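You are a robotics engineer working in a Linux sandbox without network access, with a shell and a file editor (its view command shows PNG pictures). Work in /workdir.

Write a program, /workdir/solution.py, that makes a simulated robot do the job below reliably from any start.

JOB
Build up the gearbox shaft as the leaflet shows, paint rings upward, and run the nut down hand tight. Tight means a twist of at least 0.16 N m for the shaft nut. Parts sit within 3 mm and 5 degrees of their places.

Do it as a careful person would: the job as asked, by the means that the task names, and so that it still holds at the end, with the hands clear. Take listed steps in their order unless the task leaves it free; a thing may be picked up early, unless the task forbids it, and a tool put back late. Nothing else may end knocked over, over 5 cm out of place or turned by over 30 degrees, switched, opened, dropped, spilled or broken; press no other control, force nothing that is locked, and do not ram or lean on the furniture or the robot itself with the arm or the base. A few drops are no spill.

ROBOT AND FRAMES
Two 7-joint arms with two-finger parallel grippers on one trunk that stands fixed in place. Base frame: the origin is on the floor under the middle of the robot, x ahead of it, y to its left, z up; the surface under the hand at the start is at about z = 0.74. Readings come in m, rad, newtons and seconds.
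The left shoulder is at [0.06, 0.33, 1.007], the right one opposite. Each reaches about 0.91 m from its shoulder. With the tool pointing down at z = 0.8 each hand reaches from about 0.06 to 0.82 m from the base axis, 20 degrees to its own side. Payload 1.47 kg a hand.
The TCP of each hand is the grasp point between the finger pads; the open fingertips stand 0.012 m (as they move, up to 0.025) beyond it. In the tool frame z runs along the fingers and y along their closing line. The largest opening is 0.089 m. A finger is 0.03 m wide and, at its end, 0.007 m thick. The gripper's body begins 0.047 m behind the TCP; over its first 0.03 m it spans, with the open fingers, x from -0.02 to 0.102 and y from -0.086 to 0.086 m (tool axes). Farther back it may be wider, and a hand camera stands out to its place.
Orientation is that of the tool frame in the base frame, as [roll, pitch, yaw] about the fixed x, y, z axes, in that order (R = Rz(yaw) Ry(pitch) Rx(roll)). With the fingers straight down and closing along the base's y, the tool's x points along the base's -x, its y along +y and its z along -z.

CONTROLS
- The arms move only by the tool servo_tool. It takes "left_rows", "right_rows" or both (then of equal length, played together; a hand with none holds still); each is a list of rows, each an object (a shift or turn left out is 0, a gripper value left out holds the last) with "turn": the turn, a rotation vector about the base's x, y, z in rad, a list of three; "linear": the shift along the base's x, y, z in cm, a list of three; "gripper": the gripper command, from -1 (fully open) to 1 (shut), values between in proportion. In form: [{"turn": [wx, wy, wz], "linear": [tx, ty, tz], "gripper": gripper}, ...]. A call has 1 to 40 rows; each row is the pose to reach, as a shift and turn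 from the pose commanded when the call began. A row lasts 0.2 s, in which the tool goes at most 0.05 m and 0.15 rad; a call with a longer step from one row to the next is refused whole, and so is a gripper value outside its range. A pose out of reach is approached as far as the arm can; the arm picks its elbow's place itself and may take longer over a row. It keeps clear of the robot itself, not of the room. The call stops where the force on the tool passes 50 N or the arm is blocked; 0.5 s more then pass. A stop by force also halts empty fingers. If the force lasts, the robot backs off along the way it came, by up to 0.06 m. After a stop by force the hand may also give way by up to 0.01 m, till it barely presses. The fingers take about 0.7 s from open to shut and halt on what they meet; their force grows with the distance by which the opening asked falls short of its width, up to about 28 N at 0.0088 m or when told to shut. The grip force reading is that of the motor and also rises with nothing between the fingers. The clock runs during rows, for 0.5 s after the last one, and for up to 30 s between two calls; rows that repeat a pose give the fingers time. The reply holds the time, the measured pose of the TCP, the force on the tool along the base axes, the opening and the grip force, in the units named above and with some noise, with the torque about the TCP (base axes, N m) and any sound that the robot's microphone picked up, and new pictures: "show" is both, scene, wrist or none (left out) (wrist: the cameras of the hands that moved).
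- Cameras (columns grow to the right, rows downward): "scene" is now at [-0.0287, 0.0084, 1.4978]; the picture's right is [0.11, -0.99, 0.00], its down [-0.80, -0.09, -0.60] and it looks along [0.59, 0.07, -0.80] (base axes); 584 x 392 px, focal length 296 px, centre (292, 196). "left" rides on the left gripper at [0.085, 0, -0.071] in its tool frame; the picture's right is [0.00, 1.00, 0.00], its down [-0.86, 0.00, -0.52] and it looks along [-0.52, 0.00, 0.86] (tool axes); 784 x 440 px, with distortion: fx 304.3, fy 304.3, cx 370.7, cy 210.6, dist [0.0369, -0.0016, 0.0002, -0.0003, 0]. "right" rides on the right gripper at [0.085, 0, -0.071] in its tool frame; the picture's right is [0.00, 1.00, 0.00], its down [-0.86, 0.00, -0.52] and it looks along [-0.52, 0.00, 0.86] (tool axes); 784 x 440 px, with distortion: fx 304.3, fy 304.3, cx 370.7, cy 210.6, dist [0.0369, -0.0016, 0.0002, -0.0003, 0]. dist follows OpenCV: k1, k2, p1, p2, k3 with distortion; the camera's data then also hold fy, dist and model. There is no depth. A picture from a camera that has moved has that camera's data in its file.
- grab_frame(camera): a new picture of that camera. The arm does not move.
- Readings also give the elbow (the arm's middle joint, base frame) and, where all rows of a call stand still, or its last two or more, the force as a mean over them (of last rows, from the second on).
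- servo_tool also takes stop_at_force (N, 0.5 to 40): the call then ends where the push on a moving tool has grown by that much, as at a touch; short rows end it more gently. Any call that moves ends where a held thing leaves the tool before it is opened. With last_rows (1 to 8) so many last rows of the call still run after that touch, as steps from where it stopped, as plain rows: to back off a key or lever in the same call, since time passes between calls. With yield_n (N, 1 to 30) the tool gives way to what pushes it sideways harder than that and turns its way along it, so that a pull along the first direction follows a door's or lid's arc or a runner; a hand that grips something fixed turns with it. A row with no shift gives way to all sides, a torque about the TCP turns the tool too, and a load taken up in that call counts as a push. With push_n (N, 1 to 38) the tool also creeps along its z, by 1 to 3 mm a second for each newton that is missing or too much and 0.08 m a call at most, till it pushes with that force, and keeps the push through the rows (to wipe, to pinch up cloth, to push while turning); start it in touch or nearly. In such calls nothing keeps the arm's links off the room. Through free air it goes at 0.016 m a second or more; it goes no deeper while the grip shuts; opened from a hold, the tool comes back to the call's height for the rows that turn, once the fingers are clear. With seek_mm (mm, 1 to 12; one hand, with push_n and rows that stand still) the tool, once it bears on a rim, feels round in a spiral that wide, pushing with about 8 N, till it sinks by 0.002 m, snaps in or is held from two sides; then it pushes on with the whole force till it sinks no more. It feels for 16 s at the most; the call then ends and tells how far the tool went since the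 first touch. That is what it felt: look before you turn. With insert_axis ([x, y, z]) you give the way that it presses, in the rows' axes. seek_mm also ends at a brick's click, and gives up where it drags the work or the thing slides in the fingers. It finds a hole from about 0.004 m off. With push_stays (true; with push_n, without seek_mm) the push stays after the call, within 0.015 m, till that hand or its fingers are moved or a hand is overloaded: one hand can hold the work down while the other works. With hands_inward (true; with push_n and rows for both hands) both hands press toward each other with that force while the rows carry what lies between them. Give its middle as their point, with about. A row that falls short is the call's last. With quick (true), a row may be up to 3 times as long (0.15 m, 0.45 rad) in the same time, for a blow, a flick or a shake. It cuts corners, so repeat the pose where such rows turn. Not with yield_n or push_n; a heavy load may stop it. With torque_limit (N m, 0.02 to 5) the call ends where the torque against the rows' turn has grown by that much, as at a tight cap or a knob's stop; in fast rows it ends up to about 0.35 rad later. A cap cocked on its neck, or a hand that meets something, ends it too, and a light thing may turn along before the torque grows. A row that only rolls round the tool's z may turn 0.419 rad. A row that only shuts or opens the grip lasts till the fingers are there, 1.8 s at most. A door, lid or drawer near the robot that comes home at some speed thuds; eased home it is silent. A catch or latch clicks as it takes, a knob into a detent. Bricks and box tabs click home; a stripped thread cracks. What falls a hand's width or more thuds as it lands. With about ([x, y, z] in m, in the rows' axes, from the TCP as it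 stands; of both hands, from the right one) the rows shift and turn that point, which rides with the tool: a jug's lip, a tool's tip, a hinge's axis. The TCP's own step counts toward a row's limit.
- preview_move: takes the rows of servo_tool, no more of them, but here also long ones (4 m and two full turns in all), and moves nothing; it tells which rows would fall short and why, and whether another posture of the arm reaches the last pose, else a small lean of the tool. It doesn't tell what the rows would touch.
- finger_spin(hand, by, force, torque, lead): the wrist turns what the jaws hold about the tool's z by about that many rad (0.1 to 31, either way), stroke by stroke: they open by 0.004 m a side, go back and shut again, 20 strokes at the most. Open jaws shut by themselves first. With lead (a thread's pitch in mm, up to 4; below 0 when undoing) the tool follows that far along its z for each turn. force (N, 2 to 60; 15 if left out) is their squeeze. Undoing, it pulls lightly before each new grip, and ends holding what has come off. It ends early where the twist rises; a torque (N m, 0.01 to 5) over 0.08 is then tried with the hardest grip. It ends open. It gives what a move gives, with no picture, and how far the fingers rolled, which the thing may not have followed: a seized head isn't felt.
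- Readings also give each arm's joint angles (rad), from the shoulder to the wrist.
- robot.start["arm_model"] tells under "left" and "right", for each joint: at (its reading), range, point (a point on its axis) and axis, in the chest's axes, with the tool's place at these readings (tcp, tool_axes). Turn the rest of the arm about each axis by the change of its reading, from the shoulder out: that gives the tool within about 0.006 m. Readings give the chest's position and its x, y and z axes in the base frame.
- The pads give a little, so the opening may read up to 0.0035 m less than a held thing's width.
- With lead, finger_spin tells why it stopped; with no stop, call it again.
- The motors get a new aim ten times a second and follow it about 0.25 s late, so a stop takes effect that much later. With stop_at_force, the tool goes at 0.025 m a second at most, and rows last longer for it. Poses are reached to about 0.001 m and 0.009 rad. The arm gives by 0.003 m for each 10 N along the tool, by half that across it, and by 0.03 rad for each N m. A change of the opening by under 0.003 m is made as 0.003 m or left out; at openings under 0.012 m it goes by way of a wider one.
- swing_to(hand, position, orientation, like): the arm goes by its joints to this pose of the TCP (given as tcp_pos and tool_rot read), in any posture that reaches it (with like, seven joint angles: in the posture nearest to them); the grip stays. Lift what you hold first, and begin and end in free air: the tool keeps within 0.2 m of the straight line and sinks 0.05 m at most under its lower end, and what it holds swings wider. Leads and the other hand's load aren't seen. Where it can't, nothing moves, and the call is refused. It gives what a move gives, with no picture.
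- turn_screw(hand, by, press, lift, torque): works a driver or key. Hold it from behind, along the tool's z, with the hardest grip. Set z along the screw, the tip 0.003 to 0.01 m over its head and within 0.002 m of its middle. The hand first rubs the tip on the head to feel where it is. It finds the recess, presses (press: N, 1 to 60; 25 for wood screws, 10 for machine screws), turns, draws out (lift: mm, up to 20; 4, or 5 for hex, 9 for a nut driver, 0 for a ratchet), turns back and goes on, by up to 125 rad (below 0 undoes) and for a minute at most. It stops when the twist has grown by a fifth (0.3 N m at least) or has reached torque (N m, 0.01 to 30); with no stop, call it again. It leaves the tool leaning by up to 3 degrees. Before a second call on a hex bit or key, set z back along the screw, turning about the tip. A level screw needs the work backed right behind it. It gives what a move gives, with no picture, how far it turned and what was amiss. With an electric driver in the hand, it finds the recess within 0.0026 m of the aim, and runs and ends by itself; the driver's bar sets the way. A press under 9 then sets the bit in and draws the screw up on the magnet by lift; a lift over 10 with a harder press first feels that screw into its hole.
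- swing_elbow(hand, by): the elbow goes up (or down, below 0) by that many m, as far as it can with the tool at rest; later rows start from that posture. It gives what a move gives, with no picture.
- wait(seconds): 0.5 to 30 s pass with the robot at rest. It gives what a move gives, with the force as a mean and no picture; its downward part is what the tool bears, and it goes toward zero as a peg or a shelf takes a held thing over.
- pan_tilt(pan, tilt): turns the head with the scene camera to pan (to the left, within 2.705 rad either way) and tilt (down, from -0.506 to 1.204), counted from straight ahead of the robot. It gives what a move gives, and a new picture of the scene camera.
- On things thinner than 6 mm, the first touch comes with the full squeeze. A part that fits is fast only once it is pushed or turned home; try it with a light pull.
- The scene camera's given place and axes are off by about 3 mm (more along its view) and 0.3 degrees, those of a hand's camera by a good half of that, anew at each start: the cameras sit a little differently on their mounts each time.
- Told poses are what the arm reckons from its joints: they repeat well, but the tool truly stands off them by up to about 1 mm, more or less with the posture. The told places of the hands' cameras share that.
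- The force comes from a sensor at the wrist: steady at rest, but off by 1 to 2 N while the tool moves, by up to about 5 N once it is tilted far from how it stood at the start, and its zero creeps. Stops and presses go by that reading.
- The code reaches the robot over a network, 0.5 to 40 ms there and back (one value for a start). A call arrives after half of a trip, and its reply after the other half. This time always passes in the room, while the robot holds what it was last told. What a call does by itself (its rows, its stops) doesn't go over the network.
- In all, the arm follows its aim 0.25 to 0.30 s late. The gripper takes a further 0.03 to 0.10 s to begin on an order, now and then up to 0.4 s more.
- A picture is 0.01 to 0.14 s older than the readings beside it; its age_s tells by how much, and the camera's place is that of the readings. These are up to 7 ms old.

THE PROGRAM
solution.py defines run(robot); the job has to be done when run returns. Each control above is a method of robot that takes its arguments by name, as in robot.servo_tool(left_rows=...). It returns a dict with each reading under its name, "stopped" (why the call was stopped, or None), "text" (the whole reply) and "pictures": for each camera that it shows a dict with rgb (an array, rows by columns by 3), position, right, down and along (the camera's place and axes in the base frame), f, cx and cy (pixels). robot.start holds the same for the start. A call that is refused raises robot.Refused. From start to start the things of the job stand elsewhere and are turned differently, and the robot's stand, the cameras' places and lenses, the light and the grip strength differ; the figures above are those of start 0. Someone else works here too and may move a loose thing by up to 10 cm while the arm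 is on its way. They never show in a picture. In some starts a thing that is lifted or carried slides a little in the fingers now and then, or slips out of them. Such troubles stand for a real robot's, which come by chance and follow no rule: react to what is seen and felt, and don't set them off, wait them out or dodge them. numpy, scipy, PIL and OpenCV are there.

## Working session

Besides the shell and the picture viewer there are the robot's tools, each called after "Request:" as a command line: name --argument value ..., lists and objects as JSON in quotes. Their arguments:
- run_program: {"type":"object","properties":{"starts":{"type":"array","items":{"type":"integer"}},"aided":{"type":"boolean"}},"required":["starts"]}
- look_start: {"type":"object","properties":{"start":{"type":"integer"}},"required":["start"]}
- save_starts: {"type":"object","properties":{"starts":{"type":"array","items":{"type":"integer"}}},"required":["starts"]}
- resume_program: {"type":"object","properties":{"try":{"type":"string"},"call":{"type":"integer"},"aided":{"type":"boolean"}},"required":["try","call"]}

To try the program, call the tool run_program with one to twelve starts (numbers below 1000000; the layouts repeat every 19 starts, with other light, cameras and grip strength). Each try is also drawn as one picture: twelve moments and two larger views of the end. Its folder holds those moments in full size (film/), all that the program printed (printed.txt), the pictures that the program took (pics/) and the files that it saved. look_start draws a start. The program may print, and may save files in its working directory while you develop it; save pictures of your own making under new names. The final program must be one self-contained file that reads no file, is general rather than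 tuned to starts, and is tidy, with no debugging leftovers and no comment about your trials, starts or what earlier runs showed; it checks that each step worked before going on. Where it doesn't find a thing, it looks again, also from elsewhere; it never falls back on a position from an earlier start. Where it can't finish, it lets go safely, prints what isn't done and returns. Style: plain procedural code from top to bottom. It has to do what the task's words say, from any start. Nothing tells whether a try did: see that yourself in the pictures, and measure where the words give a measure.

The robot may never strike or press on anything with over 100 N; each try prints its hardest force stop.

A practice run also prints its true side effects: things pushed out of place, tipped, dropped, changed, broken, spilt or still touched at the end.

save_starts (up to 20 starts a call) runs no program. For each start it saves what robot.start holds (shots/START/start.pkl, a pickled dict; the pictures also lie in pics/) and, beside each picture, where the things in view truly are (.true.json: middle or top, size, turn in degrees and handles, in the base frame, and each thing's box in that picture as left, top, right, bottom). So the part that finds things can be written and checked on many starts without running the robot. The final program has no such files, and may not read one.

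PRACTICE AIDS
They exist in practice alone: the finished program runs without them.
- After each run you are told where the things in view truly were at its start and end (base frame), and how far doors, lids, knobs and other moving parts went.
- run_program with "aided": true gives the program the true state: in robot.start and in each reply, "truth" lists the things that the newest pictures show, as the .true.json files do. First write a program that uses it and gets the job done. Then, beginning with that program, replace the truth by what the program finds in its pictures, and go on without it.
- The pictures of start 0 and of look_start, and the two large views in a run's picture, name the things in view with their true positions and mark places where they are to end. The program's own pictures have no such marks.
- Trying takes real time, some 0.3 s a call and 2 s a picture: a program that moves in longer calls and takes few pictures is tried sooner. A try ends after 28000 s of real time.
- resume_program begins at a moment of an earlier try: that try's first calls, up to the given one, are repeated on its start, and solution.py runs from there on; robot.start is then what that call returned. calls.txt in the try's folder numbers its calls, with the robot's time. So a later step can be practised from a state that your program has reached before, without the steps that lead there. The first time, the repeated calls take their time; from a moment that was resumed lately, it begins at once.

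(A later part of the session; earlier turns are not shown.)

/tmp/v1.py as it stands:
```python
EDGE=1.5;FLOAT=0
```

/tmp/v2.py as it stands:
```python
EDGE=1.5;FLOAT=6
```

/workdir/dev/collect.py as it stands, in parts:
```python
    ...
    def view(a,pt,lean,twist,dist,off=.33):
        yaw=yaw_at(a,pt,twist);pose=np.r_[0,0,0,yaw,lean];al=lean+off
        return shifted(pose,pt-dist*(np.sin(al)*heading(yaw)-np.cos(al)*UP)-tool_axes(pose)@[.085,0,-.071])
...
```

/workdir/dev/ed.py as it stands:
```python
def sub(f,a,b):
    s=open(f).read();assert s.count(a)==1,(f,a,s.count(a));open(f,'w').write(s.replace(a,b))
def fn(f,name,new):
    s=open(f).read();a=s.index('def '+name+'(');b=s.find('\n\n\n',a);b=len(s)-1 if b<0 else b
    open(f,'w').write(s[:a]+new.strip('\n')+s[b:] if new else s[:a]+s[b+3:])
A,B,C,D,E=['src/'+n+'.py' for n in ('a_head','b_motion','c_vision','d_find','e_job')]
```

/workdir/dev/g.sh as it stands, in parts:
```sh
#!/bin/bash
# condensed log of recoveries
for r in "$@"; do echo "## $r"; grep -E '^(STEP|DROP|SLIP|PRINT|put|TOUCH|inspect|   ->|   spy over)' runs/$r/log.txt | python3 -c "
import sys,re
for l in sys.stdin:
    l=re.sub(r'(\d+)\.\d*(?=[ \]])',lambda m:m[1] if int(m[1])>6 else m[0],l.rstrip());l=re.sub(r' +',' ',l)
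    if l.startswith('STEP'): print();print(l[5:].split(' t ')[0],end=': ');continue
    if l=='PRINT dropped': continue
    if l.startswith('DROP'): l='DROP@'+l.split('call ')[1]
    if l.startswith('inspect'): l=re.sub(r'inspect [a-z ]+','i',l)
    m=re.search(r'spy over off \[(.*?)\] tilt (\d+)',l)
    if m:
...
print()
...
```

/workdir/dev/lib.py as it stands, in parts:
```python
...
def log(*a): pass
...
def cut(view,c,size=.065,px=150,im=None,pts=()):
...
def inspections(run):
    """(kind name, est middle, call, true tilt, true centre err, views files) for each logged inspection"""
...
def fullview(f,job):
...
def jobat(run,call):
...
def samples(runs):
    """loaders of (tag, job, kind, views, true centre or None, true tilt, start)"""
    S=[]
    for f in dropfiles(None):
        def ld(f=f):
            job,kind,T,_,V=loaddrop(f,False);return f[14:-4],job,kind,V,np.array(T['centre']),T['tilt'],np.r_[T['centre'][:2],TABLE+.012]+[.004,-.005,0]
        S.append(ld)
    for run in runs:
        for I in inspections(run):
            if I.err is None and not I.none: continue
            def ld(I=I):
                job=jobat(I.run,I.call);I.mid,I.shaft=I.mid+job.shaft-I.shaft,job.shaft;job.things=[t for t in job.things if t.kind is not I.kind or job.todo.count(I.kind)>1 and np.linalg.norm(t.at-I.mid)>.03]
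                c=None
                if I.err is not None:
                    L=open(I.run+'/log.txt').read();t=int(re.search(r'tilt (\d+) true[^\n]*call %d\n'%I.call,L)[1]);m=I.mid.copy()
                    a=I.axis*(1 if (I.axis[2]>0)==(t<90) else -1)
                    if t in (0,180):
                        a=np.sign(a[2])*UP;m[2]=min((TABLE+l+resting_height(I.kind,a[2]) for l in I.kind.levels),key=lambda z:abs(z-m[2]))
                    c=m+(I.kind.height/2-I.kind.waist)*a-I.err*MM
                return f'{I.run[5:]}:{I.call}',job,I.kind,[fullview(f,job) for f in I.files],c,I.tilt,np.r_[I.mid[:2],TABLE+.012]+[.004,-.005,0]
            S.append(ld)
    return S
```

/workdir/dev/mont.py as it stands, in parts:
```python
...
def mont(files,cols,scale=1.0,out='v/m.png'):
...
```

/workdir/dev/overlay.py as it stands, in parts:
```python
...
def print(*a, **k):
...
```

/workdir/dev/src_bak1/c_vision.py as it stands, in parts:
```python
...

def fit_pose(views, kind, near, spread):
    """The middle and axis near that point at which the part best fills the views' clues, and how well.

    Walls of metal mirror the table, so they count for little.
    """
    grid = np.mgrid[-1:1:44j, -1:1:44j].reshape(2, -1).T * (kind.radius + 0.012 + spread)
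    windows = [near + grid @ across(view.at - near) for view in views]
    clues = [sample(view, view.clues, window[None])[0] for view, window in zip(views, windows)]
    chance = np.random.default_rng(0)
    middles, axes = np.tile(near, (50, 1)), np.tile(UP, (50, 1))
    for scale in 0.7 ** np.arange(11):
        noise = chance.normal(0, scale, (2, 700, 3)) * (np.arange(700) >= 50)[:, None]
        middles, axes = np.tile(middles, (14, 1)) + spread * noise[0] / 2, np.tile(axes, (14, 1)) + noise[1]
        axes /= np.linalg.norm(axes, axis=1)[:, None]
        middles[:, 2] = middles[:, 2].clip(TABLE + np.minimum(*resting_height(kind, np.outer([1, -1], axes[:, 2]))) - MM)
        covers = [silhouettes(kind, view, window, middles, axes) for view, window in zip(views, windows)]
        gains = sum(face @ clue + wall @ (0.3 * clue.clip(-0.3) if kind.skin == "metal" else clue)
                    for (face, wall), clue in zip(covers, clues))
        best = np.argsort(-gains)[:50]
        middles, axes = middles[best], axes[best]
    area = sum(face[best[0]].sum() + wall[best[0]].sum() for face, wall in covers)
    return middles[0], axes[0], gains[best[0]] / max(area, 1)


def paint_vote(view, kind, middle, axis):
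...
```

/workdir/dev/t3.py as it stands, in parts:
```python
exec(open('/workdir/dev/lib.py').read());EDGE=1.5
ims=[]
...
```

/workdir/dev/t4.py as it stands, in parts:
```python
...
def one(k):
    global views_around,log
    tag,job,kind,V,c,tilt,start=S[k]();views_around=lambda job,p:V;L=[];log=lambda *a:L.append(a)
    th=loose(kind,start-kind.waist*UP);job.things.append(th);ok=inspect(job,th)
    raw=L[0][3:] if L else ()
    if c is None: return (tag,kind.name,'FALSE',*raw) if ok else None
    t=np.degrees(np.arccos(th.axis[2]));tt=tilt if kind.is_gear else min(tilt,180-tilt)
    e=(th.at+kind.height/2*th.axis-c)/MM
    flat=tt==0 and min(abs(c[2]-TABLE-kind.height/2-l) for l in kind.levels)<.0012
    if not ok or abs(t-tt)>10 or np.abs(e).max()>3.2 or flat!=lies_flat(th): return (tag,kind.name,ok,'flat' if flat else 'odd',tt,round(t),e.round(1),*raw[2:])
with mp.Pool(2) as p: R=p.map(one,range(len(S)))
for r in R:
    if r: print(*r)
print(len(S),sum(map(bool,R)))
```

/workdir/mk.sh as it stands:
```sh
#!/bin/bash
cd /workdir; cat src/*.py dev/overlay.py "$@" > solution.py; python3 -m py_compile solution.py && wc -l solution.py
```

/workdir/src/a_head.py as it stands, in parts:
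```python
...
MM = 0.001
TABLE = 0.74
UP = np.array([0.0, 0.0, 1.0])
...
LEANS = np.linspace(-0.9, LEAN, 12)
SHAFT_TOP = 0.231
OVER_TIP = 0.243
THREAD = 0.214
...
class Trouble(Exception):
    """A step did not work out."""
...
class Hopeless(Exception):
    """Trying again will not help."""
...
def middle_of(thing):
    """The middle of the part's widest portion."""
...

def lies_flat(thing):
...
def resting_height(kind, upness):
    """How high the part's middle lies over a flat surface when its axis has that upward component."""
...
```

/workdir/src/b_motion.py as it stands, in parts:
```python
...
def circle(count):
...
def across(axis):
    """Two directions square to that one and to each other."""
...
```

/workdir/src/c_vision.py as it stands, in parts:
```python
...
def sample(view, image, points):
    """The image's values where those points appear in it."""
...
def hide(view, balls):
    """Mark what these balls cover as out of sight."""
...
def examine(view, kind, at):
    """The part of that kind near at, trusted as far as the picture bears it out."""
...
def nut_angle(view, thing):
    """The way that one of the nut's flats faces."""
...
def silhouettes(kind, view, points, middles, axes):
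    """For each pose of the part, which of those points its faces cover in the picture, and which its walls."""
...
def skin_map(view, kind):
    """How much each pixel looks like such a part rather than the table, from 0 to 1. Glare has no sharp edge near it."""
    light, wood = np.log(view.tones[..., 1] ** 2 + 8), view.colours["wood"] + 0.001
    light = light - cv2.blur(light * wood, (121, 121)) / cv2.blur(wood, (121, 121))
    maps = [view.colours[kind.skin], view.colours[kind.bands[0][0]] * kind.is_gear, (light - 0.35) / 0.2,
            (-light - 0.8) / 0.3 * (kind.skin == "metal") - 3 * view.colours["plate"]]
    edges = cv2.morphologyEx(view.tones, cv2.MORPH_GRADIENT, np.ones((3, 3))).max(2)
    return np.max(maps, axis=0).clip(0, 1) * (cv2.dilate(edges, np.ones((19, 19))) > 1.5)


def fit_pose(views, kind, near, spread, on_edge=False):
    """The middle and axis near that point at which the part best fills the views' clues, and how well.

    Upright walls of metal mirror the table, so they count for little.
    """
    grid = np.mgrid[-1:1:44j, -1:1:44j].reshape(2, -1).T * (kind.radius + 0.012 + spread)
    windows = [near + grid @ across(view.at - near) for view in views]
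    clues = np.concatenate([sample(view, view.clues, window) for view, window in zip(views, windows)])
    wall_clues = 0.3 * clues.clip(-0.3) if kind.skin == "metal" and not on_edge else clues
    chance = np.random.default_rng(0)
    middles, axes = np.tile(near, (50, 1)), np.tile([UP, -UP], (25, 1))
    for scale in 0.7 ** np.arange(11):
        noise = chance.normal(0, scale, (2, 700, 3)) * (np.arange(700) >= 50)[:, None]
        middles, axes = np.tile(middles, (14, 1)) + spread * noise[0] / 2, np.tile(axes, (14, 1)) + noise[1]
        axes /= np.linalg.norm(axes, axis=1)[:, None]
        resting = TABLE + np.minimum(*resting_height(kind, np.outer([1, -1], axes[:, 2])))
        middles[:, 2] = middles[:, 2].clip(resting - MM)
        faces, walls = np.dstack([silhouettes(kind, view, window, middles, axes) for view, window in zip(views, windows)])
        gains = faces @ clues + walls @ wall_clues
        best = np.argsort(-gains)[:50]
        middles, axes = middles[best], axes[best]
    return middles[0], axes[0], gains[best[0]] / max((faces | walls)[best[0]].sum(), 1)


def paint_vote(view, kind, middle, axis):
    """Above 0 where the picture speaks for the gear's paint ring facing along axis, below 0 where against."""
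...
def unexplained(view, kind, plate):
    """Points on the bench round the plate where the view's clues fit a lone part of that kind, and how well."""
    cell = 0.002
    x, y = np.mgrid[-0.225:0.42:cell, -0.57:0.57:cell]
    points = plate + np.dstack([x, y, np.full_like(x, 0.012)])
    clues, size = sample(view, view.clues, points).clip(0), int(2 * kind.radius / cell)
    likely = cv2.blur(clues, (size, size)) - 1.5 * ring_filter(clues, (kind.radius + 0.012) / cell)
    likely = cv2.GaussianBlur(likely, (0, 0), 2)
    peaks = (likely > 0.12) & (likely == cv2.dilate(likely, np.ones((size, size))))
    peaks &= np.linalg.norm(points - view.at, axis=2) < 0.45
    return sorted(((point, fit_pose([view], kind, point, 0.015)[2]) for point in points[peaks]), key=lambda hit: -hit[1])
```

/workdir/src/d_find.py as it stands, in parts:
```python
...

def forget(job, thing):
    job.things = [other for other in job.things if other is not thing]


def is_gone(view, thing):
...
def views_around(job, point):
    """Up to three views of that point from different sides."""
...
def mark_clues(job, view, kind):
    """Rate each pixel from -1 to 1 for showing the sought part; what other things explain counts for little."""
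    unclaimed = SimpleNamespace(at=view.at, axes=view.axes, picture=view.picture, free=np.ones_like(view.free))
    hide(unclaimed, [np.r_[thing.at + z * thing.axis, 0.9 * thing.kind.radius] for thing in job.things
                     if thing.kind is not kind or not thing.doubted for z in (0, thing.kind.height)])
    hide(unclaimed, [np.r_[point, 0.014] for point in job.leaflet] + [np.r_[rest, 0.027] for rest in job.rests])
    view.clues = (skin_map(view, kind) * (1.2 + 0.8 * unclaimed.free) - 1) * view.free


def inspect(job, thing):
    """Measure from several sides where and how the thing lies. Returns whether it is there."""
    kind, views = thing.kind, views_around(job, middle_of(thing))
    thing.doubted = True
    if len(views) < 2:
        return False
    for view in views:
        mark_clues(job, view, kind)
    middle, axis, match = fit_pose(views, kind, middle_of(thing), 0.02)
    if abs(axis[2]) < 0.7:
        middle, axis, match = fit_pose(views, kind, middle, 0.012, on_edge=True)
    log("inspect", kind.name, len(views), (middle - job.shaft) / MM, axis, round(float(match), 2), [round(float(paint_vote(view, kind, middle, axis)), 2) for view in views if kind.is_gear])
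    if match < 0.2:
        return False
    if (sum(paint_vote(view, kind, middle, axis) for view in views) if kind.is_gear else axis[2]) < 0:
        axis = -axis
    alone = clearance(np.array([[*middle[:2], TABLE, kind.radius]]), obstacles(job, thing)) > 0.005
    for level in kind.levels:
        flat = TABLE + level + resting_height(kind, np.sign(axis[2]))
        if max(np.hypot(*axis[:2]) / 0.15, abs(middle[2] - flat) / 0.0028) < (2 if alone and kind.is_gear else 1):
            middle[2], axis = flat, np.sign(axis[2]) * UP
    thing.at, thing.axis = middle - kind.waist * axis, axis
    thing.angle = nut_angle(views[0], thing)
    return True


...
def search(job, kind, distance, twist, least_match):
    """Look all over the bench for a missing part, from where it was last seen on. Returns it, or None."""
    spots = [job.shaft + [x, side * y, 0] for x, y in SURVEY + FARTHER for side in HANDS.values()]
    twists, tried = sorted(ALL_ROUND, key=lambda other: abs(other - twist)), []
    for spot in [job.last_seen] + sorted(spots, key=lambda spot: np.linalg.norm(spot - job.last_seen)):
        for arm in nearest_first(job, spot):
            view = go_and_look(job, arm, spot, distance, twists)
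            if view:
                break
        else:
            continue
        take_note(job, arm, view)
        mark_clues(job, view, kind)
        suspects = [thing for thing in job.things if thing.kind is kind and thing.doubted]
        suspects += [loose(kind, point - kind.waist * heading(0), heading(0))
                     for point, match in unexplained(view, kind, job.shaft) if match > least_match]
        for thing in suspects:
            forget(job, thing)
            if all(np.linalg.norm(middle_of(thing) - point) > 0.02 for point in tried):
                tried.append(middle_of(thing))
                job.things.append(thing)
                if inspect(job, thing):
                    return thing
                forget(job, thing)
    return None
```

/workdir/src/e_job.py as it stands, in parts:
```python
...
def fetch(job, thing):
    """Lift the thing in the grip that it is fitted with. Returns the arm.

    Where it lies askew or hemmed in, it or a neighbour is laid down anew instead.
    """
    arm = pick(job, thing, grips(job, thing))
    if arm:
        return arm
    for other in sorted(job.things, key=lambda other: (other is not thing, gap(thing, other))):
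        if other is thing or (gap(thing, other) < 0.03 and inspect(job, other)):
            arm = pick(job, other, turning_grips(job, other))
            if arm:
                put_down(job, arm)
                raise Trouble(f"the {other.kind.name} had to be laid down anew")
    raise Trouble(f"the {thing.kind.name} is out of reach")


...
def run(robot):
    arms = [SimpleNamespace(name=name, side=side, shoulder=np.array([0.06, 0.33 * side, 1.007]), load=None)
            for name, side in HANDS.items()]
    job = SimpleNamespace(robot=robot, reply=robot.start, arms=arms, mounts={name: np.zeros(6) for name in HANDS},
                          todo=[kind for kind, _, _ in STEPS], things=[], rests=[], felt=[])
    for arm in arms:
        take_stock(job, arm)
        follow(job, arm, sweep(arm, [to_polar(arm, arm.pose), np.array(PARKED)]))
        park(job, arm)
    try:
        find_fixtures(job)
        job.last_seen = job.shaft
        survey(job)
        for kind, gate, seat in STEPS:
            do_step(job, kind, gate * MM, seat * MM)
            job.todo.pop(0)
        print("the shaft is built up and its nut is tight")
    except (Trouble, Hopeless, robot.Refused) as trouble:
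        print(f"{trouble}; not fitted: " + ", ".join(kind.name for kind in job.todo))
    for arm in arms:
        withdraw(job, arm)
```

Request:
run_program --starts '[2,3,4]' --aided true

```text
start 2: the program ran to its end; ended at 3291 s after 1428 calls; force stops 0; side effects: none; picture: runs/031_start2/film.png
truly, at the start (base frame, m): thrust washer middle [0.458, 0.122, 0.754], turned -71.0 degrees; needle bearing middle [0.647, 0.149, 0.754], turned -66.0 degrees; red-ringed gear middle [0.745, 0.148, 0.754], turned 92.0 degrees; brass synchro ring middle [0.569, -0.429, 0.744], turned -167.0 degrees; synchro hub middle [0.49, 0.005, 0.746], turned -73.0 degrees; shift sleeve middle [0.659, -0.369, 0.752], turned -8.0 degrees; brass synchro ring middle [0.621, 0.448, 0.744], turned -119.0 degrees; needle bearing middle [0.738, 0.049, 0.754], turned -156.0 degrees; yellow-ringed gear middle [0.693, -0.245, 0.754], turned 143.0 degrees; thrust washer middle [0.487, -0.127, 0.754], turned -85.0 degrees; green-ringed gear middle [0.683, 0.303, 0.749], turned 150.0 degrees; spacer tube middle [0.492, -0.333, 0.748], turned 50.0 degrees; blue-ringed gear middle [0.703, -0.117, 0.749], turned 33.0 degrees; ball bearing middle [0.528, 0.409, 0.747], turned -144.0 degrees; white-ringed gear middle [0.564, 0.281, 0.749], turned -177.0 degrees; dark lock washer middle [0.578, -0.244, 0.754], turned -111.0 degrees
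truly, at the end (base frame, m): red-ringed gear middle [0.634, 0.0, 0.804], turned 43.0 degrees; shift sleeve middle [0.635, 0.0, 0.822], turned 59.0 degrees; brass synchro ring middle [0.635, 0.0, 0.834], turned -167.0 degrees; yellow-ringed gear middle [0.635, 0.0, 0.844], turned 165.0 degrees; green-ringed gear middle [0.635, 0.0, 0.871], turned 30.0 degrees; spacer tube middle [0.186, 0.026, 0.054], turned 95.0 degrees; blue-ringed gear middle [0.703, -0.117, 0.749], turned 33.0 degrees; ball bearing middle [0.528, 0.409, 0.747], turned -144.0 degrees; white-ringed gear middle [0.564, 0.281, 0.749], turned -177.0 degrees; dark lock washer middle [0.578, -0.244, 0.754], turned -111.0 degrees; shaft nut middle [0.486, 0.229, 0.747], turned -128.0 degrees
the spacer tube is nowhere in sight; not fitted: spacer tube, blue gea

start 3: the program ran to its end; ended at 2689 s after 1255 calls; force stops 0; side effects: none; picture: runs/031_start3/film.png
truly, at the start (base frame, m): thrust washer middle [0.464, 0.147, 0.754], turned -96.0 degrees; needle bearing middle [0.377, -0.095, 0.754], turned 175.0 degrees; red-ringed gear middle [0.742, 0.383, 0.754], turned -30.0 degrees; brass synchro ring middle [0.609, -0.114, 0.744], turned -21.0 degrees; synchro hub middle [0.649, 0.27, 0.746], turned -173.0 degrees; shift sleeve middle [0.717, -0.183, 0.752], turned -36.0 degrees; brass synchro ring middle [0.568, 0.114, 0.744], turned 111.0 degrees; needle bearing middle [0.668, 0.118, 0.754], turned -171.0 degrees; yellow-ringed gear middle [0.685, -0.287, 0.754], turned 8.0 degrees; thrust washer middle [0.45, -0.124, 0.754], turned -73.0 degrees; green-ringed gear middle [0.458, 0.23, 0.749], turned -178.0 degrees; spacer tube middle [0.475, -0.334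, 0.748], turned 147.0 degrees; blue-ringed gear middle [0.565, -0.235, 0.749], turned -114.0 degrees; ball bearing middle [0.555, 0.433, 0.747], turned -143.0 degrees; white-ringed gear middle [0.42, -0.018, 0.749], turned -62.0 degrees; dark lock washer middle [0.458, -0.212, 0.754], turned -78.0 degrees
truly, at the end (base frame, m): red-ringed gear middle [0.585, 0.0, 0.804], turned -151.0 degrees; shift sleeve middle [0.585, 0.0, 0.822], turned -95.0 degrees; yellow-ringed gear middle [0.584, 0.001, 0.844], turned 52.0 degrees; green-ringed gear middle [0.585, 0.0, 0.871], turned 148.0 degrees; blue-ringed gear middle [0.585, 0.0, 0.906], turned -71.0 degrees; ball bearing middle [0.585, 0.0, 0.923], turned 178.0 degrees; white-ringed gear middle [0.586, 0.0, 0.939], turned 63.0 degrees; shaft nut middle [0.585, 0.0, 0.961], turned 118.0 degrees
the shaft is built up and its nut is tight

start 4: the program ran to its end; ended at 2720 s after 5277 calls; force stops 0; side effects: none; picture: runs/031_start4/film.png
truly, at the start (base frame, m): thrust washer middle [0.373, 0.224, 0.754], turned -51.0 degrees; needle bearing middle [0.639, -0.088, 0.754], turned 65.0 degrees; red-ringed gear middle [0.531, 0.194, 0.754], turned -62.0 degrees; brass synchro ring middle [0.404, -0.392, 0.744], turned 51.0 degrees; synchro hub middle [0.611, 0.076, 0.746], turned 52.0 degrees; shift sleeve middle [0.557, -0.274, 0.752], turned 23.0 degrees; brass synchro ring middle [0.305, 0.324, 0.744], turned -72.0 degrees; needle bearing middle [0.702, 0.199, 0.754], turned 93.0 degrees; yellow-ringed gear middle [0.545, -0.143, 0.754], turned -20.0 degrees; thrust washer middle [0.398, -0.12, 0.754], turned -70.0 degrees; green-ringed gear middle [0.73, 0.365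, 0.749], turned -150.0 degrees; spacer tube middle [0.312, -0.078, 0.748], turned -61.0 degrees; blue-ringed gear middle [0.337, 0.033, 0.749], turned -5.0 degrees; ball bearing middle [0.502, 0.392, 0.747], turned -36.0 degrees; white-ringed gear middle [0.383, 0.478, 0.749], turned -120.0 degrees; dark lock washer middle [0.435, -0.275, 0.754], turned -67.0 degrees
truly, at the end (base frame, m): red-ringed gear middle [0.484, 0.05, 0.804], turned -22.0 degrees; shift sleeve middle [0.485, 0.049, 0.822], turned 153.0 degrees; yellow-ringed gear middle [0.485, 0.05, 0.844], turned 11.0 degrees; thrust washer middle [0.485, 0.051, 0.86], turned -47.0 degrees; green-ringed gear middle [0.601, 0.367, 0.772], turned -100.0 degrees; spacer tube middle [0.312, -0.078, 0.748], turned -61.0 degrees; blue-ringed gear middle [0.337, 0.033, 0.749], turned -5.0 degrees; ball bearing middle [0.502, 0.392, 0.747], turned -36.0 degrees; white-ringed gear middle [0.383, 0.478, 0.749], turned -120.0 degrees; dark lock washer middle [0.435, -0.275, 0.754], turned -67.0 degrees; shaft nut middle [0.301, -0.307, 0.747], turned 1.0 degrees
the green gear could not be fitted; not fitted: green gear, spacer tub
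```

```bash
cd /workdir && python3 - <<'E'
s=open('dev/g.sh').read()
s=s.replace("    if l=='PRINT dropped': continue\n","""    if l=='PRINT dropped' or 'anew' in l or 'slipped out' in l: continue
    if l.startswith('SLIP'): l='SLIP'+re.search(r'\\[.*?\\]',l)[0]
    if l.startswith('put'): l='put'+re.findall(r'\\[.*?\\]',l)[1]
    if l.startswith('inspect'): last=l;continue
    m=re.search(r'-> (\\w+) tilt (\\d+) (true (\\d+) err \\[(.*?)\\]|none|\\?) call (\\d+)',l)
    if m:
        good=m[1]=='True' and (m[3]=='?' or m[4] and min(abs(int(m[2])-int(m[4])),abs(180-int(m[2])-int(m[4])) if 'gear' not in last else 99)<8 and max(abs(float(x)) for x in m[5].split())<4)
        l='i'+m[2]+'?'*(m[3]=='?') if good else 'no' if m[1]=='False' and m[3]=='none' else re.sub(r'inspect [a-z ]+','I',last)+l
        last=''
""").replace("import sys,re\n","import sys,re\nlast=''\n")
open('dev/g.sh','w').write(s)
E
dev/g.sh 031_start2 031_start3 031_start4 | grep -v ': $' | cut -c1-900
```

```text
## 031_start2

thrust washer 46: i0 | 
upset red gear t: put[ 72 197 41 ] | i88 | put[ 72 197 41 ] | 
red gear 50: i87 | put[ 80 200 0.] | i0 | spy over off [-1.7 -0.86 -3.9 ] tilt 1 | 
synchro ring 70: SLIP[ -67 -428 45] | i0 | spy over off [-2.12 0.33 -0.6 ] tilt 1 | 
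upset synchro hub t: put[-163 4.74 26 ] | SLIP[-160 0. 12] | 
synchro hub 78: i0 | 
upset shift sleeve t: put[ -10 -353 32 ] | 
shift sleeve 70: i89 | put[ 0. -360 0.] | i0 | 
upset yellow gear t: put[ 24 -234 36 ] | i94 | put[ 40 -240 0.] | 
yellow gear 90: i180? | SLIP[ 38 -240 46 ] | i180 | put[ 23 -239 36 ] | i90 | put[ 40 -240 0.] | i0 | 
green gear 122: i0 | spy over off [ 0.42 -0.06 -2.8 ] tilt 0 | 
upset spacer tube t: put[-167 -322 15 ] | 
spacer tube 141: I3 [-159 -316 14] [ 0.39 0.39 -0.84] 0.27 [] -> True tilt 33 true 90 err [ 0.95 3.29 -1.34] call 769 | put[-160 -320 0.] | i0 | SLIP[-80 0.59 243 ] | no | PRINT the spacer tube is not on the shaft | I2 [182 154 18] [0.96 0.11 0.24] 0.22 [] -> True tilt 76 none call 912 | PRINT the fingers missed the spacer tube | no | no | no | no | no | no | no | no | no | no | no | no | PRINT the spacer tube is not on the shaft | no | no | no | no | I2 [303 228 32] [ 0.12 0.88 -0.46] 0.26 [] -> True tilt 63 none call 1196 | PRINT the spacer tube is out of reach | no | no | I2 [184 191 16] [-0.24 0.97 0.02] 0.23 [] -> True tilt 89 none call 1228 | PRINT the spacer tube is out of reach | I2 [185 148 19] [-1. -0.04 -0.08] 0.21 [] -> True tilt 86 none call 1240 | PRINT the fingers missed the spacer tube | I2 [179 153 19] [0.9 0.11 0.42] 0.26 [] -> True tilt 65 none call 1259 | PRINT the fi
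## 031_start3

thrust washer 46: i0 | 
upset red gear t: put[113 395 41 ] | i88 | put[113 355 41 ] | 
red gear 50: i87 | put[120 360 0.] | i0 | spy over off [ 1.6 0.32 -0.2 ] tilt 0 | 
upset synchro hub t: put[ 34 281 26 ] | 
synchro hub 78: i90 | put[ 40 280 0.] | i0 | 
upset shift sleeve t: put[ 108 -157 32 ] | 
shift sleeve 70: i90 | put[ 120 -160 0.] | i0 | 
upset yellow gear t: put[ 66 -290 36 ] | i87 | put[ 80 -280 0.] | 
yellow gear 90: i180 | put[ 66 -290 36 ] | i93 | put[ 80 -280 0.] | i0 | spy over off [ 1.8 0.48 -0.1 ] tilt 0 | 
upset green gear t: PRINT the fingers missed the green gear | 
green gear 122: i0 | 
upset spacer tube t: put[-127 -322 15 ] | 
spacer tube 141: I3 [-119 -311 15] [-0.38 -0.5 0.78] 0.2 [] -> True tilt 39 true 90 err [ 1.44 2.24 -0.91] call 752 | put[-120 -320 0.] | i0 | 
upset blue gear t: put[ -46 -237 29 ] | i88 | put[ -40 -240 0.] | 
blue gear 157: i180 | put[ -46 -237 29 ] | i90 | put[ 0. -240 0.] | i0 | 
upset ball bearing t: put[-46 437 23] | 
ball bearing 176: i90 | put[-80 440 0.] | i0 | 
upset white gear t: put[-164 -45 26 ] | i84 | put[-160 -40 0.] | 
white gear 190: i180 | put[-166 -43 26 ] | i92 | put[-160 -40 0.] | i0 | 
upset shaft nut t: put[-164 85 13 ] | 
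shaft nut 214: i90 | put[-160 80 0.] | i0 | PRINT the shaft is built up and its nut is tight | 
## 031_start4

thrust washer 46: spy over off [ 1.77 -0.86 -1.8 ] tilt 2 | 
upset red gear t: put[ 32 158 41 ] | i91 | put[ 40 160 0.] | 
red gear 50: i180 | put[ 32 158 41 ] | I3 [ 47 142 42] [0.97 0.23 0.09] 0.36 [0.11, -0.02, -0.11] -> True tilt 95 true 90 err [-10 -0.87 0.96] call 213 | put[ 40 160 0.] | i180 | put[ 32 158 41 ] | i89 | put[ 40 160 0.] | i0 | SLIP[ 2.58 19 242 ] | i7 | put[ 0. 160 0.] | i0 | 
upset synchro hub t: SLIP[129 46 36 ] | 
synchro hub 78: i0 | put[120 40 0.] | i0 | 
upset shift sleeve t: put[ 68 -319 32 ] | 
shift sleeve 70: i89 | put[ 80 -320 0.] | i0 | 
upset yellow gear t: put[ 69 -213 36 ] | i94 | put[ 80 -200 0.] | 
yellow gear 90: i180? | put[ 63 -203 36 ] | i93 | put[ 80 -200 0.] | i0 | SLIP[ -0.05 -115 112] | i180 | put[ 106 -169 36 ] | i92 | put[ 120 -160 0.] | i0 | 
upset green gear t: put[113 321 32 ] | I3 [117 318 33] [-0.95 0.23 0.2 ] 0.14 [-0.05, 0.05, 0.04] -> False tilt 90 true 90 err [5.83 2.64 0. ] call 905 | 
green gear 122: PRINT the green gear is not on the shaft | I3 [116 318 31] [-0.96 0.21 0.16] 0.16 [0.01, 0.06, 0.05] -> False tilt 90 true 90 err [ -1.13 9 -20 ] call 989 | no | no | I3 [116 317 33] [-0.94 0.29 0.17] 0.18 [-0.03, 0.06, 0.01] -> False tilt 90 true 90 err [ 0.87 53 -20 ] call 1030 | no | no | no | I3 [-313 -342 32] [-0.88 0.46 0.14] 0.28 [0.08, 0.18, 0.03] -> True tilt 82 none call 1110 | PRINT the green gear is out of reach | I3 [-279 -364 61] [ 0.23 0.55 -0.8 ] 0.33 [-0.01, 0.05, 0.23] -> True tilt 143 none call 1260 | PRINT the fingers missed the green gear | I3 [-342 -366 34] [-0.9 -0.21 0.38] 0.34 [0.06, -0.08, 0.1] -> True tilt 67 none call 1304 | PRINT the green gear is out of reach | I2 [-348 -364 30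] [ 0.86 0.1 -0.5 ] 0.64 [-0.04, -0.06] -> True tilt 60 none call 1501 | PRINT the green gear is out of reach | I2 [-349 -360 30] [ 0.86 0.11 -0.5 ] 0.57 [-0.04, -0.06]
```

```bash
cd /workdir && cat > dev/show.py <<'E'
exec(open('/workdir/dev/lib.py').read())
ims=[]
for a in sys.argv[1:]:
  run,calls=a.split(':');calls=[int(c) for c in calls.split(',')]
  for I in inspections('runs/'+run):
    if I.call in calls:
        job=jobat(I.run,I.call);job.things=[t for t in job.things if t.kind is not I.kind]
        V=[fullview(f,job) for f in I.files];V=(V+V)[:3]
        for v in V: mark_clues(job,v,I.kind)
        ims+=[cut(v,I.mid,px=150) for v in V]+[cut(v,I.mid,px=150,im=cv2.cvtColor(((v.clues+1)*127).astype(np.uint8),cv2.COLOR_GRAY2BGR)) for v in V]
mont(ims,6)
E
python3 dev/show.py 031_start4:213,905,1110 031_start3:752 031_start2:769,912,1228
```

```text
(no output)
```

View /workdir/v/m.png

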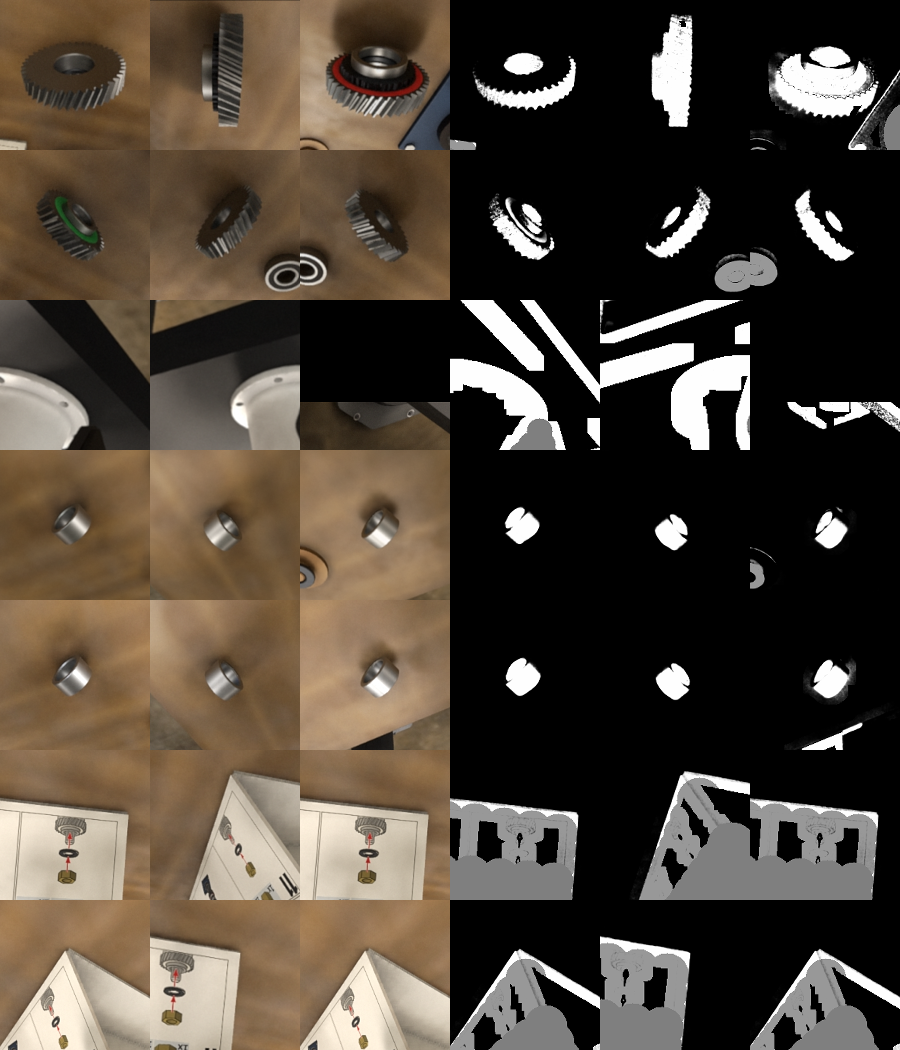

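```bash
cd /workdir && python3 - <<'EOF'
exec(open('dev/ed.py').read())
fn(C,'fit_pose','''
def fit_pose(views, kind, near, spread):
    """The middle and axis near that point at which the part best fills the views' clues, and how well.

    Steep surfaces of metal mirror the table, so they count for little.
    """
    grid = np.mgrid[-1:1:44j, -1:1:44j].reshape(2, -1).T * (kind.radius + 0.012 + spread)
    windows = [near + grid @ across(view.at - near) for view in views]
    clues = np.concatenate([sample(view, view.clues, window) for view, window in zip(views, windows)])
    faint = WK * clues.clip(-WN) if kind.skin == "metal" else clues
    chance = np.random.default_rng(0)
    middles, axes = np.tile(near, (50, 1)), np.tile([UP, -UP, *circle(8)], (5, 1))
    for scale in 0.7 ** np.arange(11):
        noise = chance.normal(0, scale, (2, 700, 3)) * (np.arange(700) >= 50)[:, None]
        middles, axes = np.tile(middles, (14, 1)) + spread * noise[0] / 2, np.tile(axes, (14, 1)) + noise[1]
        axes /= np.linalg.norm(axes, axis=1)[:, None]
        middles[:, 2] = middles[:, 2].clip(TABLE - MM + np.minimum(*resting_height(kind, np.outer([1, -1], axes[:, 2]))))
        faces, walls = np.dstack([silhouettes(kind, view, window, middles, axes) for view, window in zip(views, windows)])
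        level = axes[:, 2] ** 2
        gains = (faces | walls) @ faint + level * (faces @ (clues - faint)) + (1 - level) * (walls @ (clues - faint))
        best = np.argsort(-gains)[:50]
        middles, axes = middles[best], axes[best]
    return middles[0], axes[0], gains[best[0]] / max((faces | walls)[best[0]].sum(), 1)
''')
sub(D,'''    if abs(axis[2]) < 0.7:
        middle, axis, match = fit_pose(views, kind, middle, 0.012, on_edge=True)
''','')
sub('dev/t4.py',"or flat!=lies_flat(th):","or flat!=lies_flat(th) or raw[2]<.35:")
sub('dev/t4.py',"    if r: print(*r)\n","    if r and r[2]!='FALSE': print(*r)\nprint('false',sorted({(*(r[3][:2]/30).round().astype(int).tolist(),round(r[5],1)) for r in R if r and r[2]=='FALSE'}))\n")
sub('dev/lib.py',"            if I.err is None and not I.none: continue\n","            if I.err is None and (not I.none or (I.mid-I.shaft)[0]<-.25) or I.err is not None and abs(I.err).max()>19: continue\n")
EOF
echo 'WK=.3;WN=.3' > /tmp/v1.py; echo 'WK=.6;WN=.15' > /tmp/v2.py
for v in 1 2; do echo == $v; python3 dev/t4.py /tmp/v$v.py ; done
```

```text
== 1
026_start0/drop0 thrust washer True flat 0 0 [-0.6 -0.4  0. ] 0.32 []
026_start0/drop7 thrust washer True flat 0 0 [-0.1 -0.1  0. ] 0.3 []
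026_start1/drop3 synchro hub True odd 16 2 [ 0.5 -0.7 -3.9] 0.76 []
026_start4/drop12 lock washer True odd 68 17 [ 5.8  3.1 -9.3] 0.26 []
026_start5/drop5 yellow gear True odd 180 176 [-0.6  1.5 -0.8] 0.2 [0.2, 0.2, 0.21]
026_start6/drop8 ball bearing True odd 37 9 [-30.5 -21.9  -1.9] 0.66 []
026_start7/drop11 synchro hub True odd 9 0 [ 0.5  0.5 -4. ] 0.8 []
026_start7/drop8 spacer tube True flat 0 0 [-0.   0.8  0. ] 0.32 []
026_start7/drop9 lock washer True odd 0 4 [6.3 4.5 5.3] 0.85 []
031_start2:790 spacer tube True flat 0 90 [0.7 0.3 6.5] 0.58 []
031_start3:773 spacer tube True flat 0 90 [0.1 0.  6.5] 0.4 []
031_start4:188 red gear True odd 180 180 [-1.5 -0.1 -0. ] 0.31 [0.21, 0.21, 0.22]
031_start4:237 red gear True odd 180 180 [ 0.1 -0.  -0. ] 0.32 [0.21, 0.22, 0.22]
false [(-7, 16, 0.3), (6, 5, 0.2), (6, 6, 0.2), (10, 7, 0.2)]
199 18
== 2
026_start0/drop0 thrust washer True flat 0 0 [-0.6 -0.4  0. ] 0.32 []
026_start0/drop7 thrust washer True flat 0 0 [-0.1 -0.1  0. ] 0.3 []
026_start1/drop3 synchro hub True odd 16 5 [ 1.  -0.5 -3.6] 0.8 []
026_start4/drop12 lock washer True odd 68 24 [ 6.2  3.  -7.9] 0.29 []
026_start5/drop5 yellow gear True odd 180 177 [-1.6  1.1 -0.2] 0.21 [0.21, 0.2, 0.2]
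026_start6/drop8 ball bearing True odd 37 8 [-30.2 -21.8   0.1] 0.68 []
026_start7/drop11 synchro hub True odd 9 0 [ 0.8  0.9 -4. ] 0.83 []
026_start7/drop9 lock washer True odd 0 9 [4.9 5.3 6.6] 0.89 []
031_start2:790 spacer tube True flat 0 89 [0.9 0.3 6.6] 0.61 []
031_start3:773 spacer tube True flat 0 89 [0.3 0.1 6.6] 0.42 []
031_start4:188 red gear True odd 180 180 [-1.8  0.2 -0. ] 0.33 [0.2, 0.21, 0.22]
031_start4:237 red gear True odd 180 180 [ 0.2 -0.2 -0. ] 0.34 [0.21, 0.22, 0.22]
031_start4:905 green gear True odd 90 89 [ 3.2  3.3 -1.4] 0.39 [-0.04, 0.09, 0.08]
false [(6, 5, 0.2), (6, 6, 0.2), (10, 7, 0.2), (12, -7, 0.2)]
199 20
```

```bash
cd /workdir && python3 - <<'EOF'
exec(open('dev/ed.py').read())
sub(C,'WK * clues.clip(-WN) if kind.skin == "metal" else clues','WK * clues.clip(-WN) if SH(kind) else clues')
sub('dev/t4.py',"raw[2]<.35","raw[2]<.3")
EOF
echo 'WK=.9;WN=.2;SH=lambda k:k.skin=="metal"' > /tmp/v1.py; echo 'WK=.9;WN=.4;SH=lambda k:k.is_gear or k in (SPACER,BEARING)' > /tmp/v2.py
for v in 1 2; do echo == $v; python3 dev/t4.py /tmp/v$v.py ; done; python3 dev/show.py 031_start2:790 031_start3:773 031_start4:188
```

```text
== 1
026_start5/drop5 yellow gear True odd 180 177 [-1.8  1.3  0. ] 0.22 [0.21, 0.2, 0.2]
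026_start6/drop8 ball bearing True odd 37 8 [-30.1 -21.8   0.4] 0.72 []
026_start7/drop8 spacer tube True flat 0 36 [-1.8  1.   6.6] 0.34 []
026_start7/drop9 lock washer True odd 0 10 [4.5 4.9 7.2] 0.92 []
030_start0:783 yellow gear True odd 90 87 [-0.6  1.   3.3] 0.71 [0.12, -0.02, 0.09]
030_start0:835 yellow gear True odd 90 91 [-1.4  0.4  4. ] 0.71 [0.13, 0.01, 0.07]
030_start0:888 yellow gear True flat 0 3 [-0.5 -0.4  5.7] 0.87 [0.62, 0.34, 0.29]
030_start0:1169 ball bearing True flat 0 7 [-1.2 -1.3  3.7] 0.83 []
030_start0:1273 white gear True odd 90 87 [-0.3 -0.7  3.6] 0.76 [0.06, 0.11, 0.04]
031_start2:790 spacer tube True flat 0 89 [0.3 0.4 6.6] 0.64 []
031_start3:773 spacer tube True flat 0 44 [-0.3 -0.9  7.5] 0.43 []
false [(6, 5, 0.2), (6, 5, 0.3), (6, 6, 0.2), (10, 7, 0.2), (10, 8, 0.3)]
199 17
== 2
026_start0/drop8 green gear True odd 0 8 [-0.7 -1.   3.5] 0.5 [-0.55, -0.41, -0.34]
026_start4/drop8 spacer tube True flat 0 39 [-1.2  0.3  7. ] 0.35 []
026_start5/drop5 yellow gear True odd 180 175 [-1.8  0.8 -0.2] 0.22 [0.21, 0.19, 0.2]
026_start6/drop8 ball bearing True odd 37 6 [-30.  -21.9   0.4] 0.72 []
026_start7/drop8 spacer tube True flat 0 38 [-1.8  0.2  7.1] 0.33 []
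026_start7/drop9 lock washer True odd 0 7 [5.9 4.7 8.7] 0.92 []
030_start0:783 yellow gear True odd 90 90 [-1.6  0.7  3.7] 0.68 [0.13, -0.0, 0.07]
030_start0:835 yellow gear True odd 90 91 [-1.7 -0.1  3.9] 0.69 [0.13, 0.01, 0.06]
030_start0:1169 ball bearing True flat 0 7 [-1.1 -1.3  3.6] 0.81 []
031_start2:790 spacer tube True flat 0 90 [ 0.4 -0.4  6.5] 0.63 []
031_start3:773 spacer tube True flat 0 87 [ 0.9 -0.7  6.9] 0.42 []
false [(6, 5, 0.2), (6, 5, 0.3), (10, 7, 0.2), (10, 8, 0.2), (12, -7, 0.2)]
199 22
```

View /workdir/v/m.png

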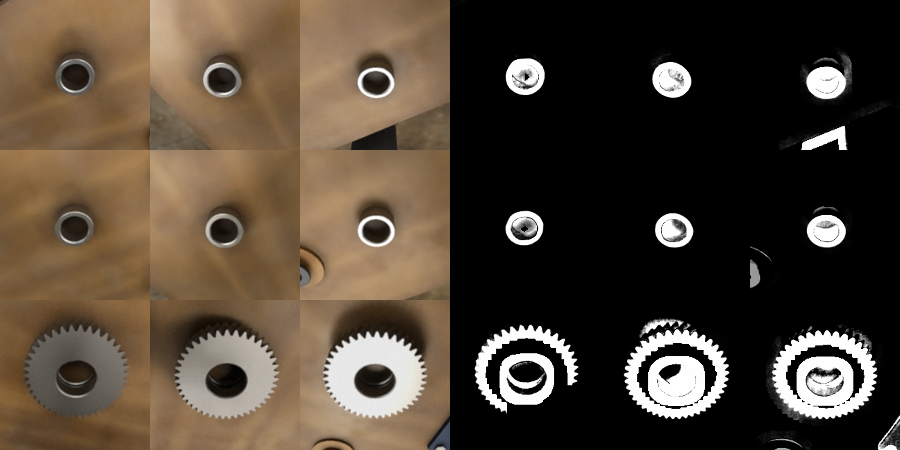

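```bash
cd /workdir && sed -i 's/np.ones((19, 19))/np.ones((41, 41))/' src/c_vision.py && cat > dev/t5.py <<'E'
import os;os.environ['OMP_NUM_THREADS']='1';os.environ['OPENBLAS_NUM_THREADS']='1'
exec(open('/workdir/dev/lib.py').read())
cv2.setNumThreads(1)
import multiprocessing as mp
S=samples([r for r in sorted(glob.glob('runs/03*')) if os.path.exists(r+'/log.txt') and 'mounts' in open(r+'/log.txt').read()])
def one(k):
    tag,job,kind,V,c,tilt,start=S[k]()
    if c is None: return None
    tt=tilt if kind.is_gear else min(tilt,180-tilt)
    flat=tt==0 and min(abs(c[2]-TABLE-kind.height/2-l) for l in kind.levels)<.0012
    R=[]
    for l in kind.levels:
        seen=[examine(v,kind,np.r_[c[:2]+[.001,-.001],TABLE+l]) for v in V]
        P=np.array([s.at for s in seen]);R.append((round(float(np.linalg.norm(P-P.mean(0),axis=1).mean()/MM),1),round(float(np.median([s.trust for s in seen])),2)))
    return (bool(flat),*min(R),kind.name[:9],tt,round((c[2]-TABLE-kind.height/2)/MM))
with mp.Pool(2) as p: R=[r for r in p.map(one,range(len(S))) if r]
print('flat',sum(r[0] for r in R),[r[1:4] for r in sorted(R) if r[0] and (r[1]>.7 or r[2]<.6)])
print('odd',sum(not r[0] for r in R),[r[1:] for r in sorted(R) if not r[0] and r[2]>.15])
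E
python3 dev/t5.py
```

```text
flat 91 [(0.1, 0.19, 'needle be'), (0.2, 0.19, 'thrust wa'), (0.4, 0.34, 'thrust wa'), (0.4, 0.46, 'synchro h'), (0.8, 1.24, 'yellow ge'), (0.8, 1.38, 'synchro r'), (0.9, 1.08, 'thrust wa'), (0.9, 1.29, 'synchro r'), (0.9, 1.39, 'yellow ge'), (0.9, 1.4, 'yellow ge'), (1.0, 1.08, 'lock wash'), (1.0, 1.45, 'yellow ge'), (1.1, 1.33, 'yellow ge'), (1.1, 1.42, 'synchro r'), (1.1, 1.47, 'yellow ge'), (1.4, 1.34, 'yellow ge'), (1.4, 1.35, 'synchro r'), (1.4, 1.4, 'yellow ge'), (1.5, 1.31, 'synchro r'), (1.5, 1.32, 'synchro r'), (1.6, 1.33, 'synchro r')]
odd 67 [(0.1, 0.65, 'white gea', 180, 0), (0.6, 0.36, 'synchro r', 7, 3), (0.6, 1.16, 'synchro r', 6, 3), (1.0, 0.74, 'synchro r', 15, 7), (1.1, 0.52, 'yellow ge', 13, 5), (1.1, 0.71, 'synchro h', 9, 4), (1.2, 0.41, 'shift sle', 9, 5), (1.3, 0.9, 'synchro r', 6, 3), (1.5, 0.49, 'needle be', 90, 2), (1.5, 0.55, 'synchro h', 16, 7), (1.6, 0.5, 'needle be', 90, 2), (1.7, 0.33, 'needle be', 90, 2), (1.7, 1.14, 'red gear', 6, 4), (2.1, 0.27, 'spacer tu', 90, 8), (2.1, 0.46, 'needle be', 90, 2), (2.2, 0.55, 'needle be', 90, 2), (2.5, 0.17, 'needle be', 90, 1), (2.6, 0.16, 'ball bear', 37, 12), (2.6, 0.63, 'needle be', 90, 2), (3.0, 0.6, 'needle be', 90, 2)]
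```

```bash
cd /workdir && python3 - <<'EOF'
exec(open('dev/ed.py').read())
sub(C,'''    faint = WK * clues.clip(-WN) if SH(kind) else clues
''','''    excused = (clues.clip(-0.2) - clues) * (kind.skin == "metal")
''')
sub(C,'''        level = axes[:, 2] ** 2
        gains = (faces | walls) @ faint + level * (faces @ (clues - faint)) + (1 - level) * (walls @ (clues - faint))
''','''        level = axes[:, 2] ** 2
        gains = (faces | walls) @ clues + level * (walls @ excused) + (1 - level) * (faces @ excused)
''')
sub(C,"Steep surfaces of metal mirror the table, so they count for little.","Steep surfaces of metal mirror the table, so they are excused for looking like it.")
sub(C,"np.mgrid[-0.225:0.42:cell, -0.57:0.57:cell]","np.mgrid[BENCH_FRONT + 0.015:0.42:cell, -0.57:0.57:cell]")
sub(A,"SHAFT_TOP = 0.231\n","BENCH_FRONT = -0.24\nSHAFT_TOP = 0.231\n")
fn(D,'inspect','''
def settled(views, kind, middle, axis):
    """That pose of a part, made exact where the part's rims in those views, or the pose itself, say that it lies flat."""
    side = np.sign(axis[2])
    for level in kind.levels:
        seen = [examine(view, kind, np.r_[middle[:2], TABLE + level]) for view in views]
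        middles = np.array([middle_of(thing) for thing in seen])
        scatter = np.linalg.norm(middles - middles.mean(0), axis=1).mean()
        if side > 0 and np.median([thing.trust for thing in seen]) > 0.3 + 0.7 * scatter / MM:
            return middles.mean(0), UP
        flat = TABLE + level + resting_height(kind, side)
        if np.hypot(*axis[:2]) < 0.15 and abs(middle[2] - flat) < 0.0028:
            return np.r_[middle[:2], flat], side * UP
    return middle, axis


def inspect(job, thing, least_match=0.2):
    """Measure from several sides where and how the thing lies. Returns whether it is there."""
    kind, views = thing.kind, views_around(job, middle_of(thing))
    thing.doubted = True
    if len(views) < 2:
        return False
    for view in views:
        mark_clues(job, view, kind)
    middle, axis, match = fit_pose(views, kind, middle_of(thing), 0.02)
    log("inspect", kind.name, len(views), (middle - job.shaft) / MM, axis, round(float(match), 2), [round(float(paint_vote(view, kind, middle, axis)), 2) for view in views if kind.is_gear])
    if match < least_match or middle[0] < job.shaft[0] + BENCH_FRONT:
        return False
    if (sum(paint_vote(view, kind, middle, axis) for view in views) if kind.is_gear else axis[2]) < 0:
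        axis = -axis
    middle, thing.axis = settled(views, kind, middle, axis)
    thing.at = middle - kind.waist * thing.axis
    thing.angle = nut_angle(views[0], thing)
    return True
''')
sub(D,"                if inspect(job, thing):","                if inspect(job, thing, least_match):")
sub(D,'''    hide(unclaimed, [np.r_[point, 0.014] for point in job.leaflet] + [np.r_[rest, 0.027] for rest in job.rests])
''','''    hide(unclaimed, [np.r_[point, 0.019] for point in job.leaflet] + [np.r_[rest, 0.027] for rest in job.rests])
''')
sub('dev/t4.py',"raw[2]<.3","raw[2]<.37")
EOF
python3 dev/t4.py
```

```text
026_start0/drop0 thrust washer True flat 0 0 [-0.6 -0.4  0. ] 0.32 []
026_start0/drop7 thrust washer True flat 0 0 [-0.5  0.1  0. ] 0.3 []
026_start0/drop8 green gear True odd 0 9 [-0.6 -0.9  3.5] 0.52 [-0.49, -0.41, -0.35]
026_start5/drop5 yellow gear True odd 180 176 [-1.6  1.1 -0. ] 0.22 [0.21, 0.2, 0.2]
026_start6/drop8 ball bearing True odd 37 0 [-30.6 -21.9   1.4] 0.87 []
026_start7/drop9 lock washer True odd 0 13 [15.8  9.   8.6] 0.97 []
030_start0:783 yellow gear True odd 90 87 [-1.1  0.9  4.1] 0.73 [0.12, -0.02, 0.05]
030_start0:835 yellow gear True odd 90 86 [-0.3  0.4  3.7] 0.74 [0.12, -0.01, 0.08]
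030_start0:1245 white gear True odd 180 169 [-0.5 -1.4  5.3] 0.91 [-0.19, -0.2, -0.23]
030_start0:1273 white gear True odd 90 87 [-0.2 -0.4  4.2] 0.77 [0.06, 0.09, 0.04]
031_start3:848 blue gear True odd 180 170 [-1.5  0.1  3. ] 0.79 [0.2, 0.19, 0.22]
false [(7, 7, 0.3), (10, -7, 0.2), (10, -7, 0.3), (10, -7, 0.4), (10, 7, 0.5), (10, 8, 0.5), (11, -7, 0.3)]
199 23
```

```bash
cd /workdir && python3 - <<'EOF'
exec(open('dev/ed.py').read())
sub(E,'''    raise Trouble(f"the {thing.kind.name} is out of reach")
''','''    forget(job, thing)
    job.passed_over.append(middle_of(thing))
    raise Trouble(f"what looks like the {thing.kind.name} is out of reach")
''')
sub(D,"key=lambda other: abs(other - twist)), []","key=lambda other: abs(other - twist)), list(job.passed_over)")
sub(D,"""                forget(job, thing)
    return None""","""                forget(job, thing)
    job.passed_over = []
    return None""")
sub(E,", felt=[])",", felt=[], passed_over=[])")
open('dev/x5.py','a').write('''
_do1 = do_step
def do_step(job, *a):
    job.n0 = job.robot.n; _do1(job, *a)
_locate = locate
def locate(job, kind):
    if job.robot.n - getattr(job, 'n0', job.robot.n) > 300: raise Hopeless('practice cut')
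    return _locate(job, kind)
''')
EOF
./mk.sh dev/x5.py
```

```text
1607 solution.py
```

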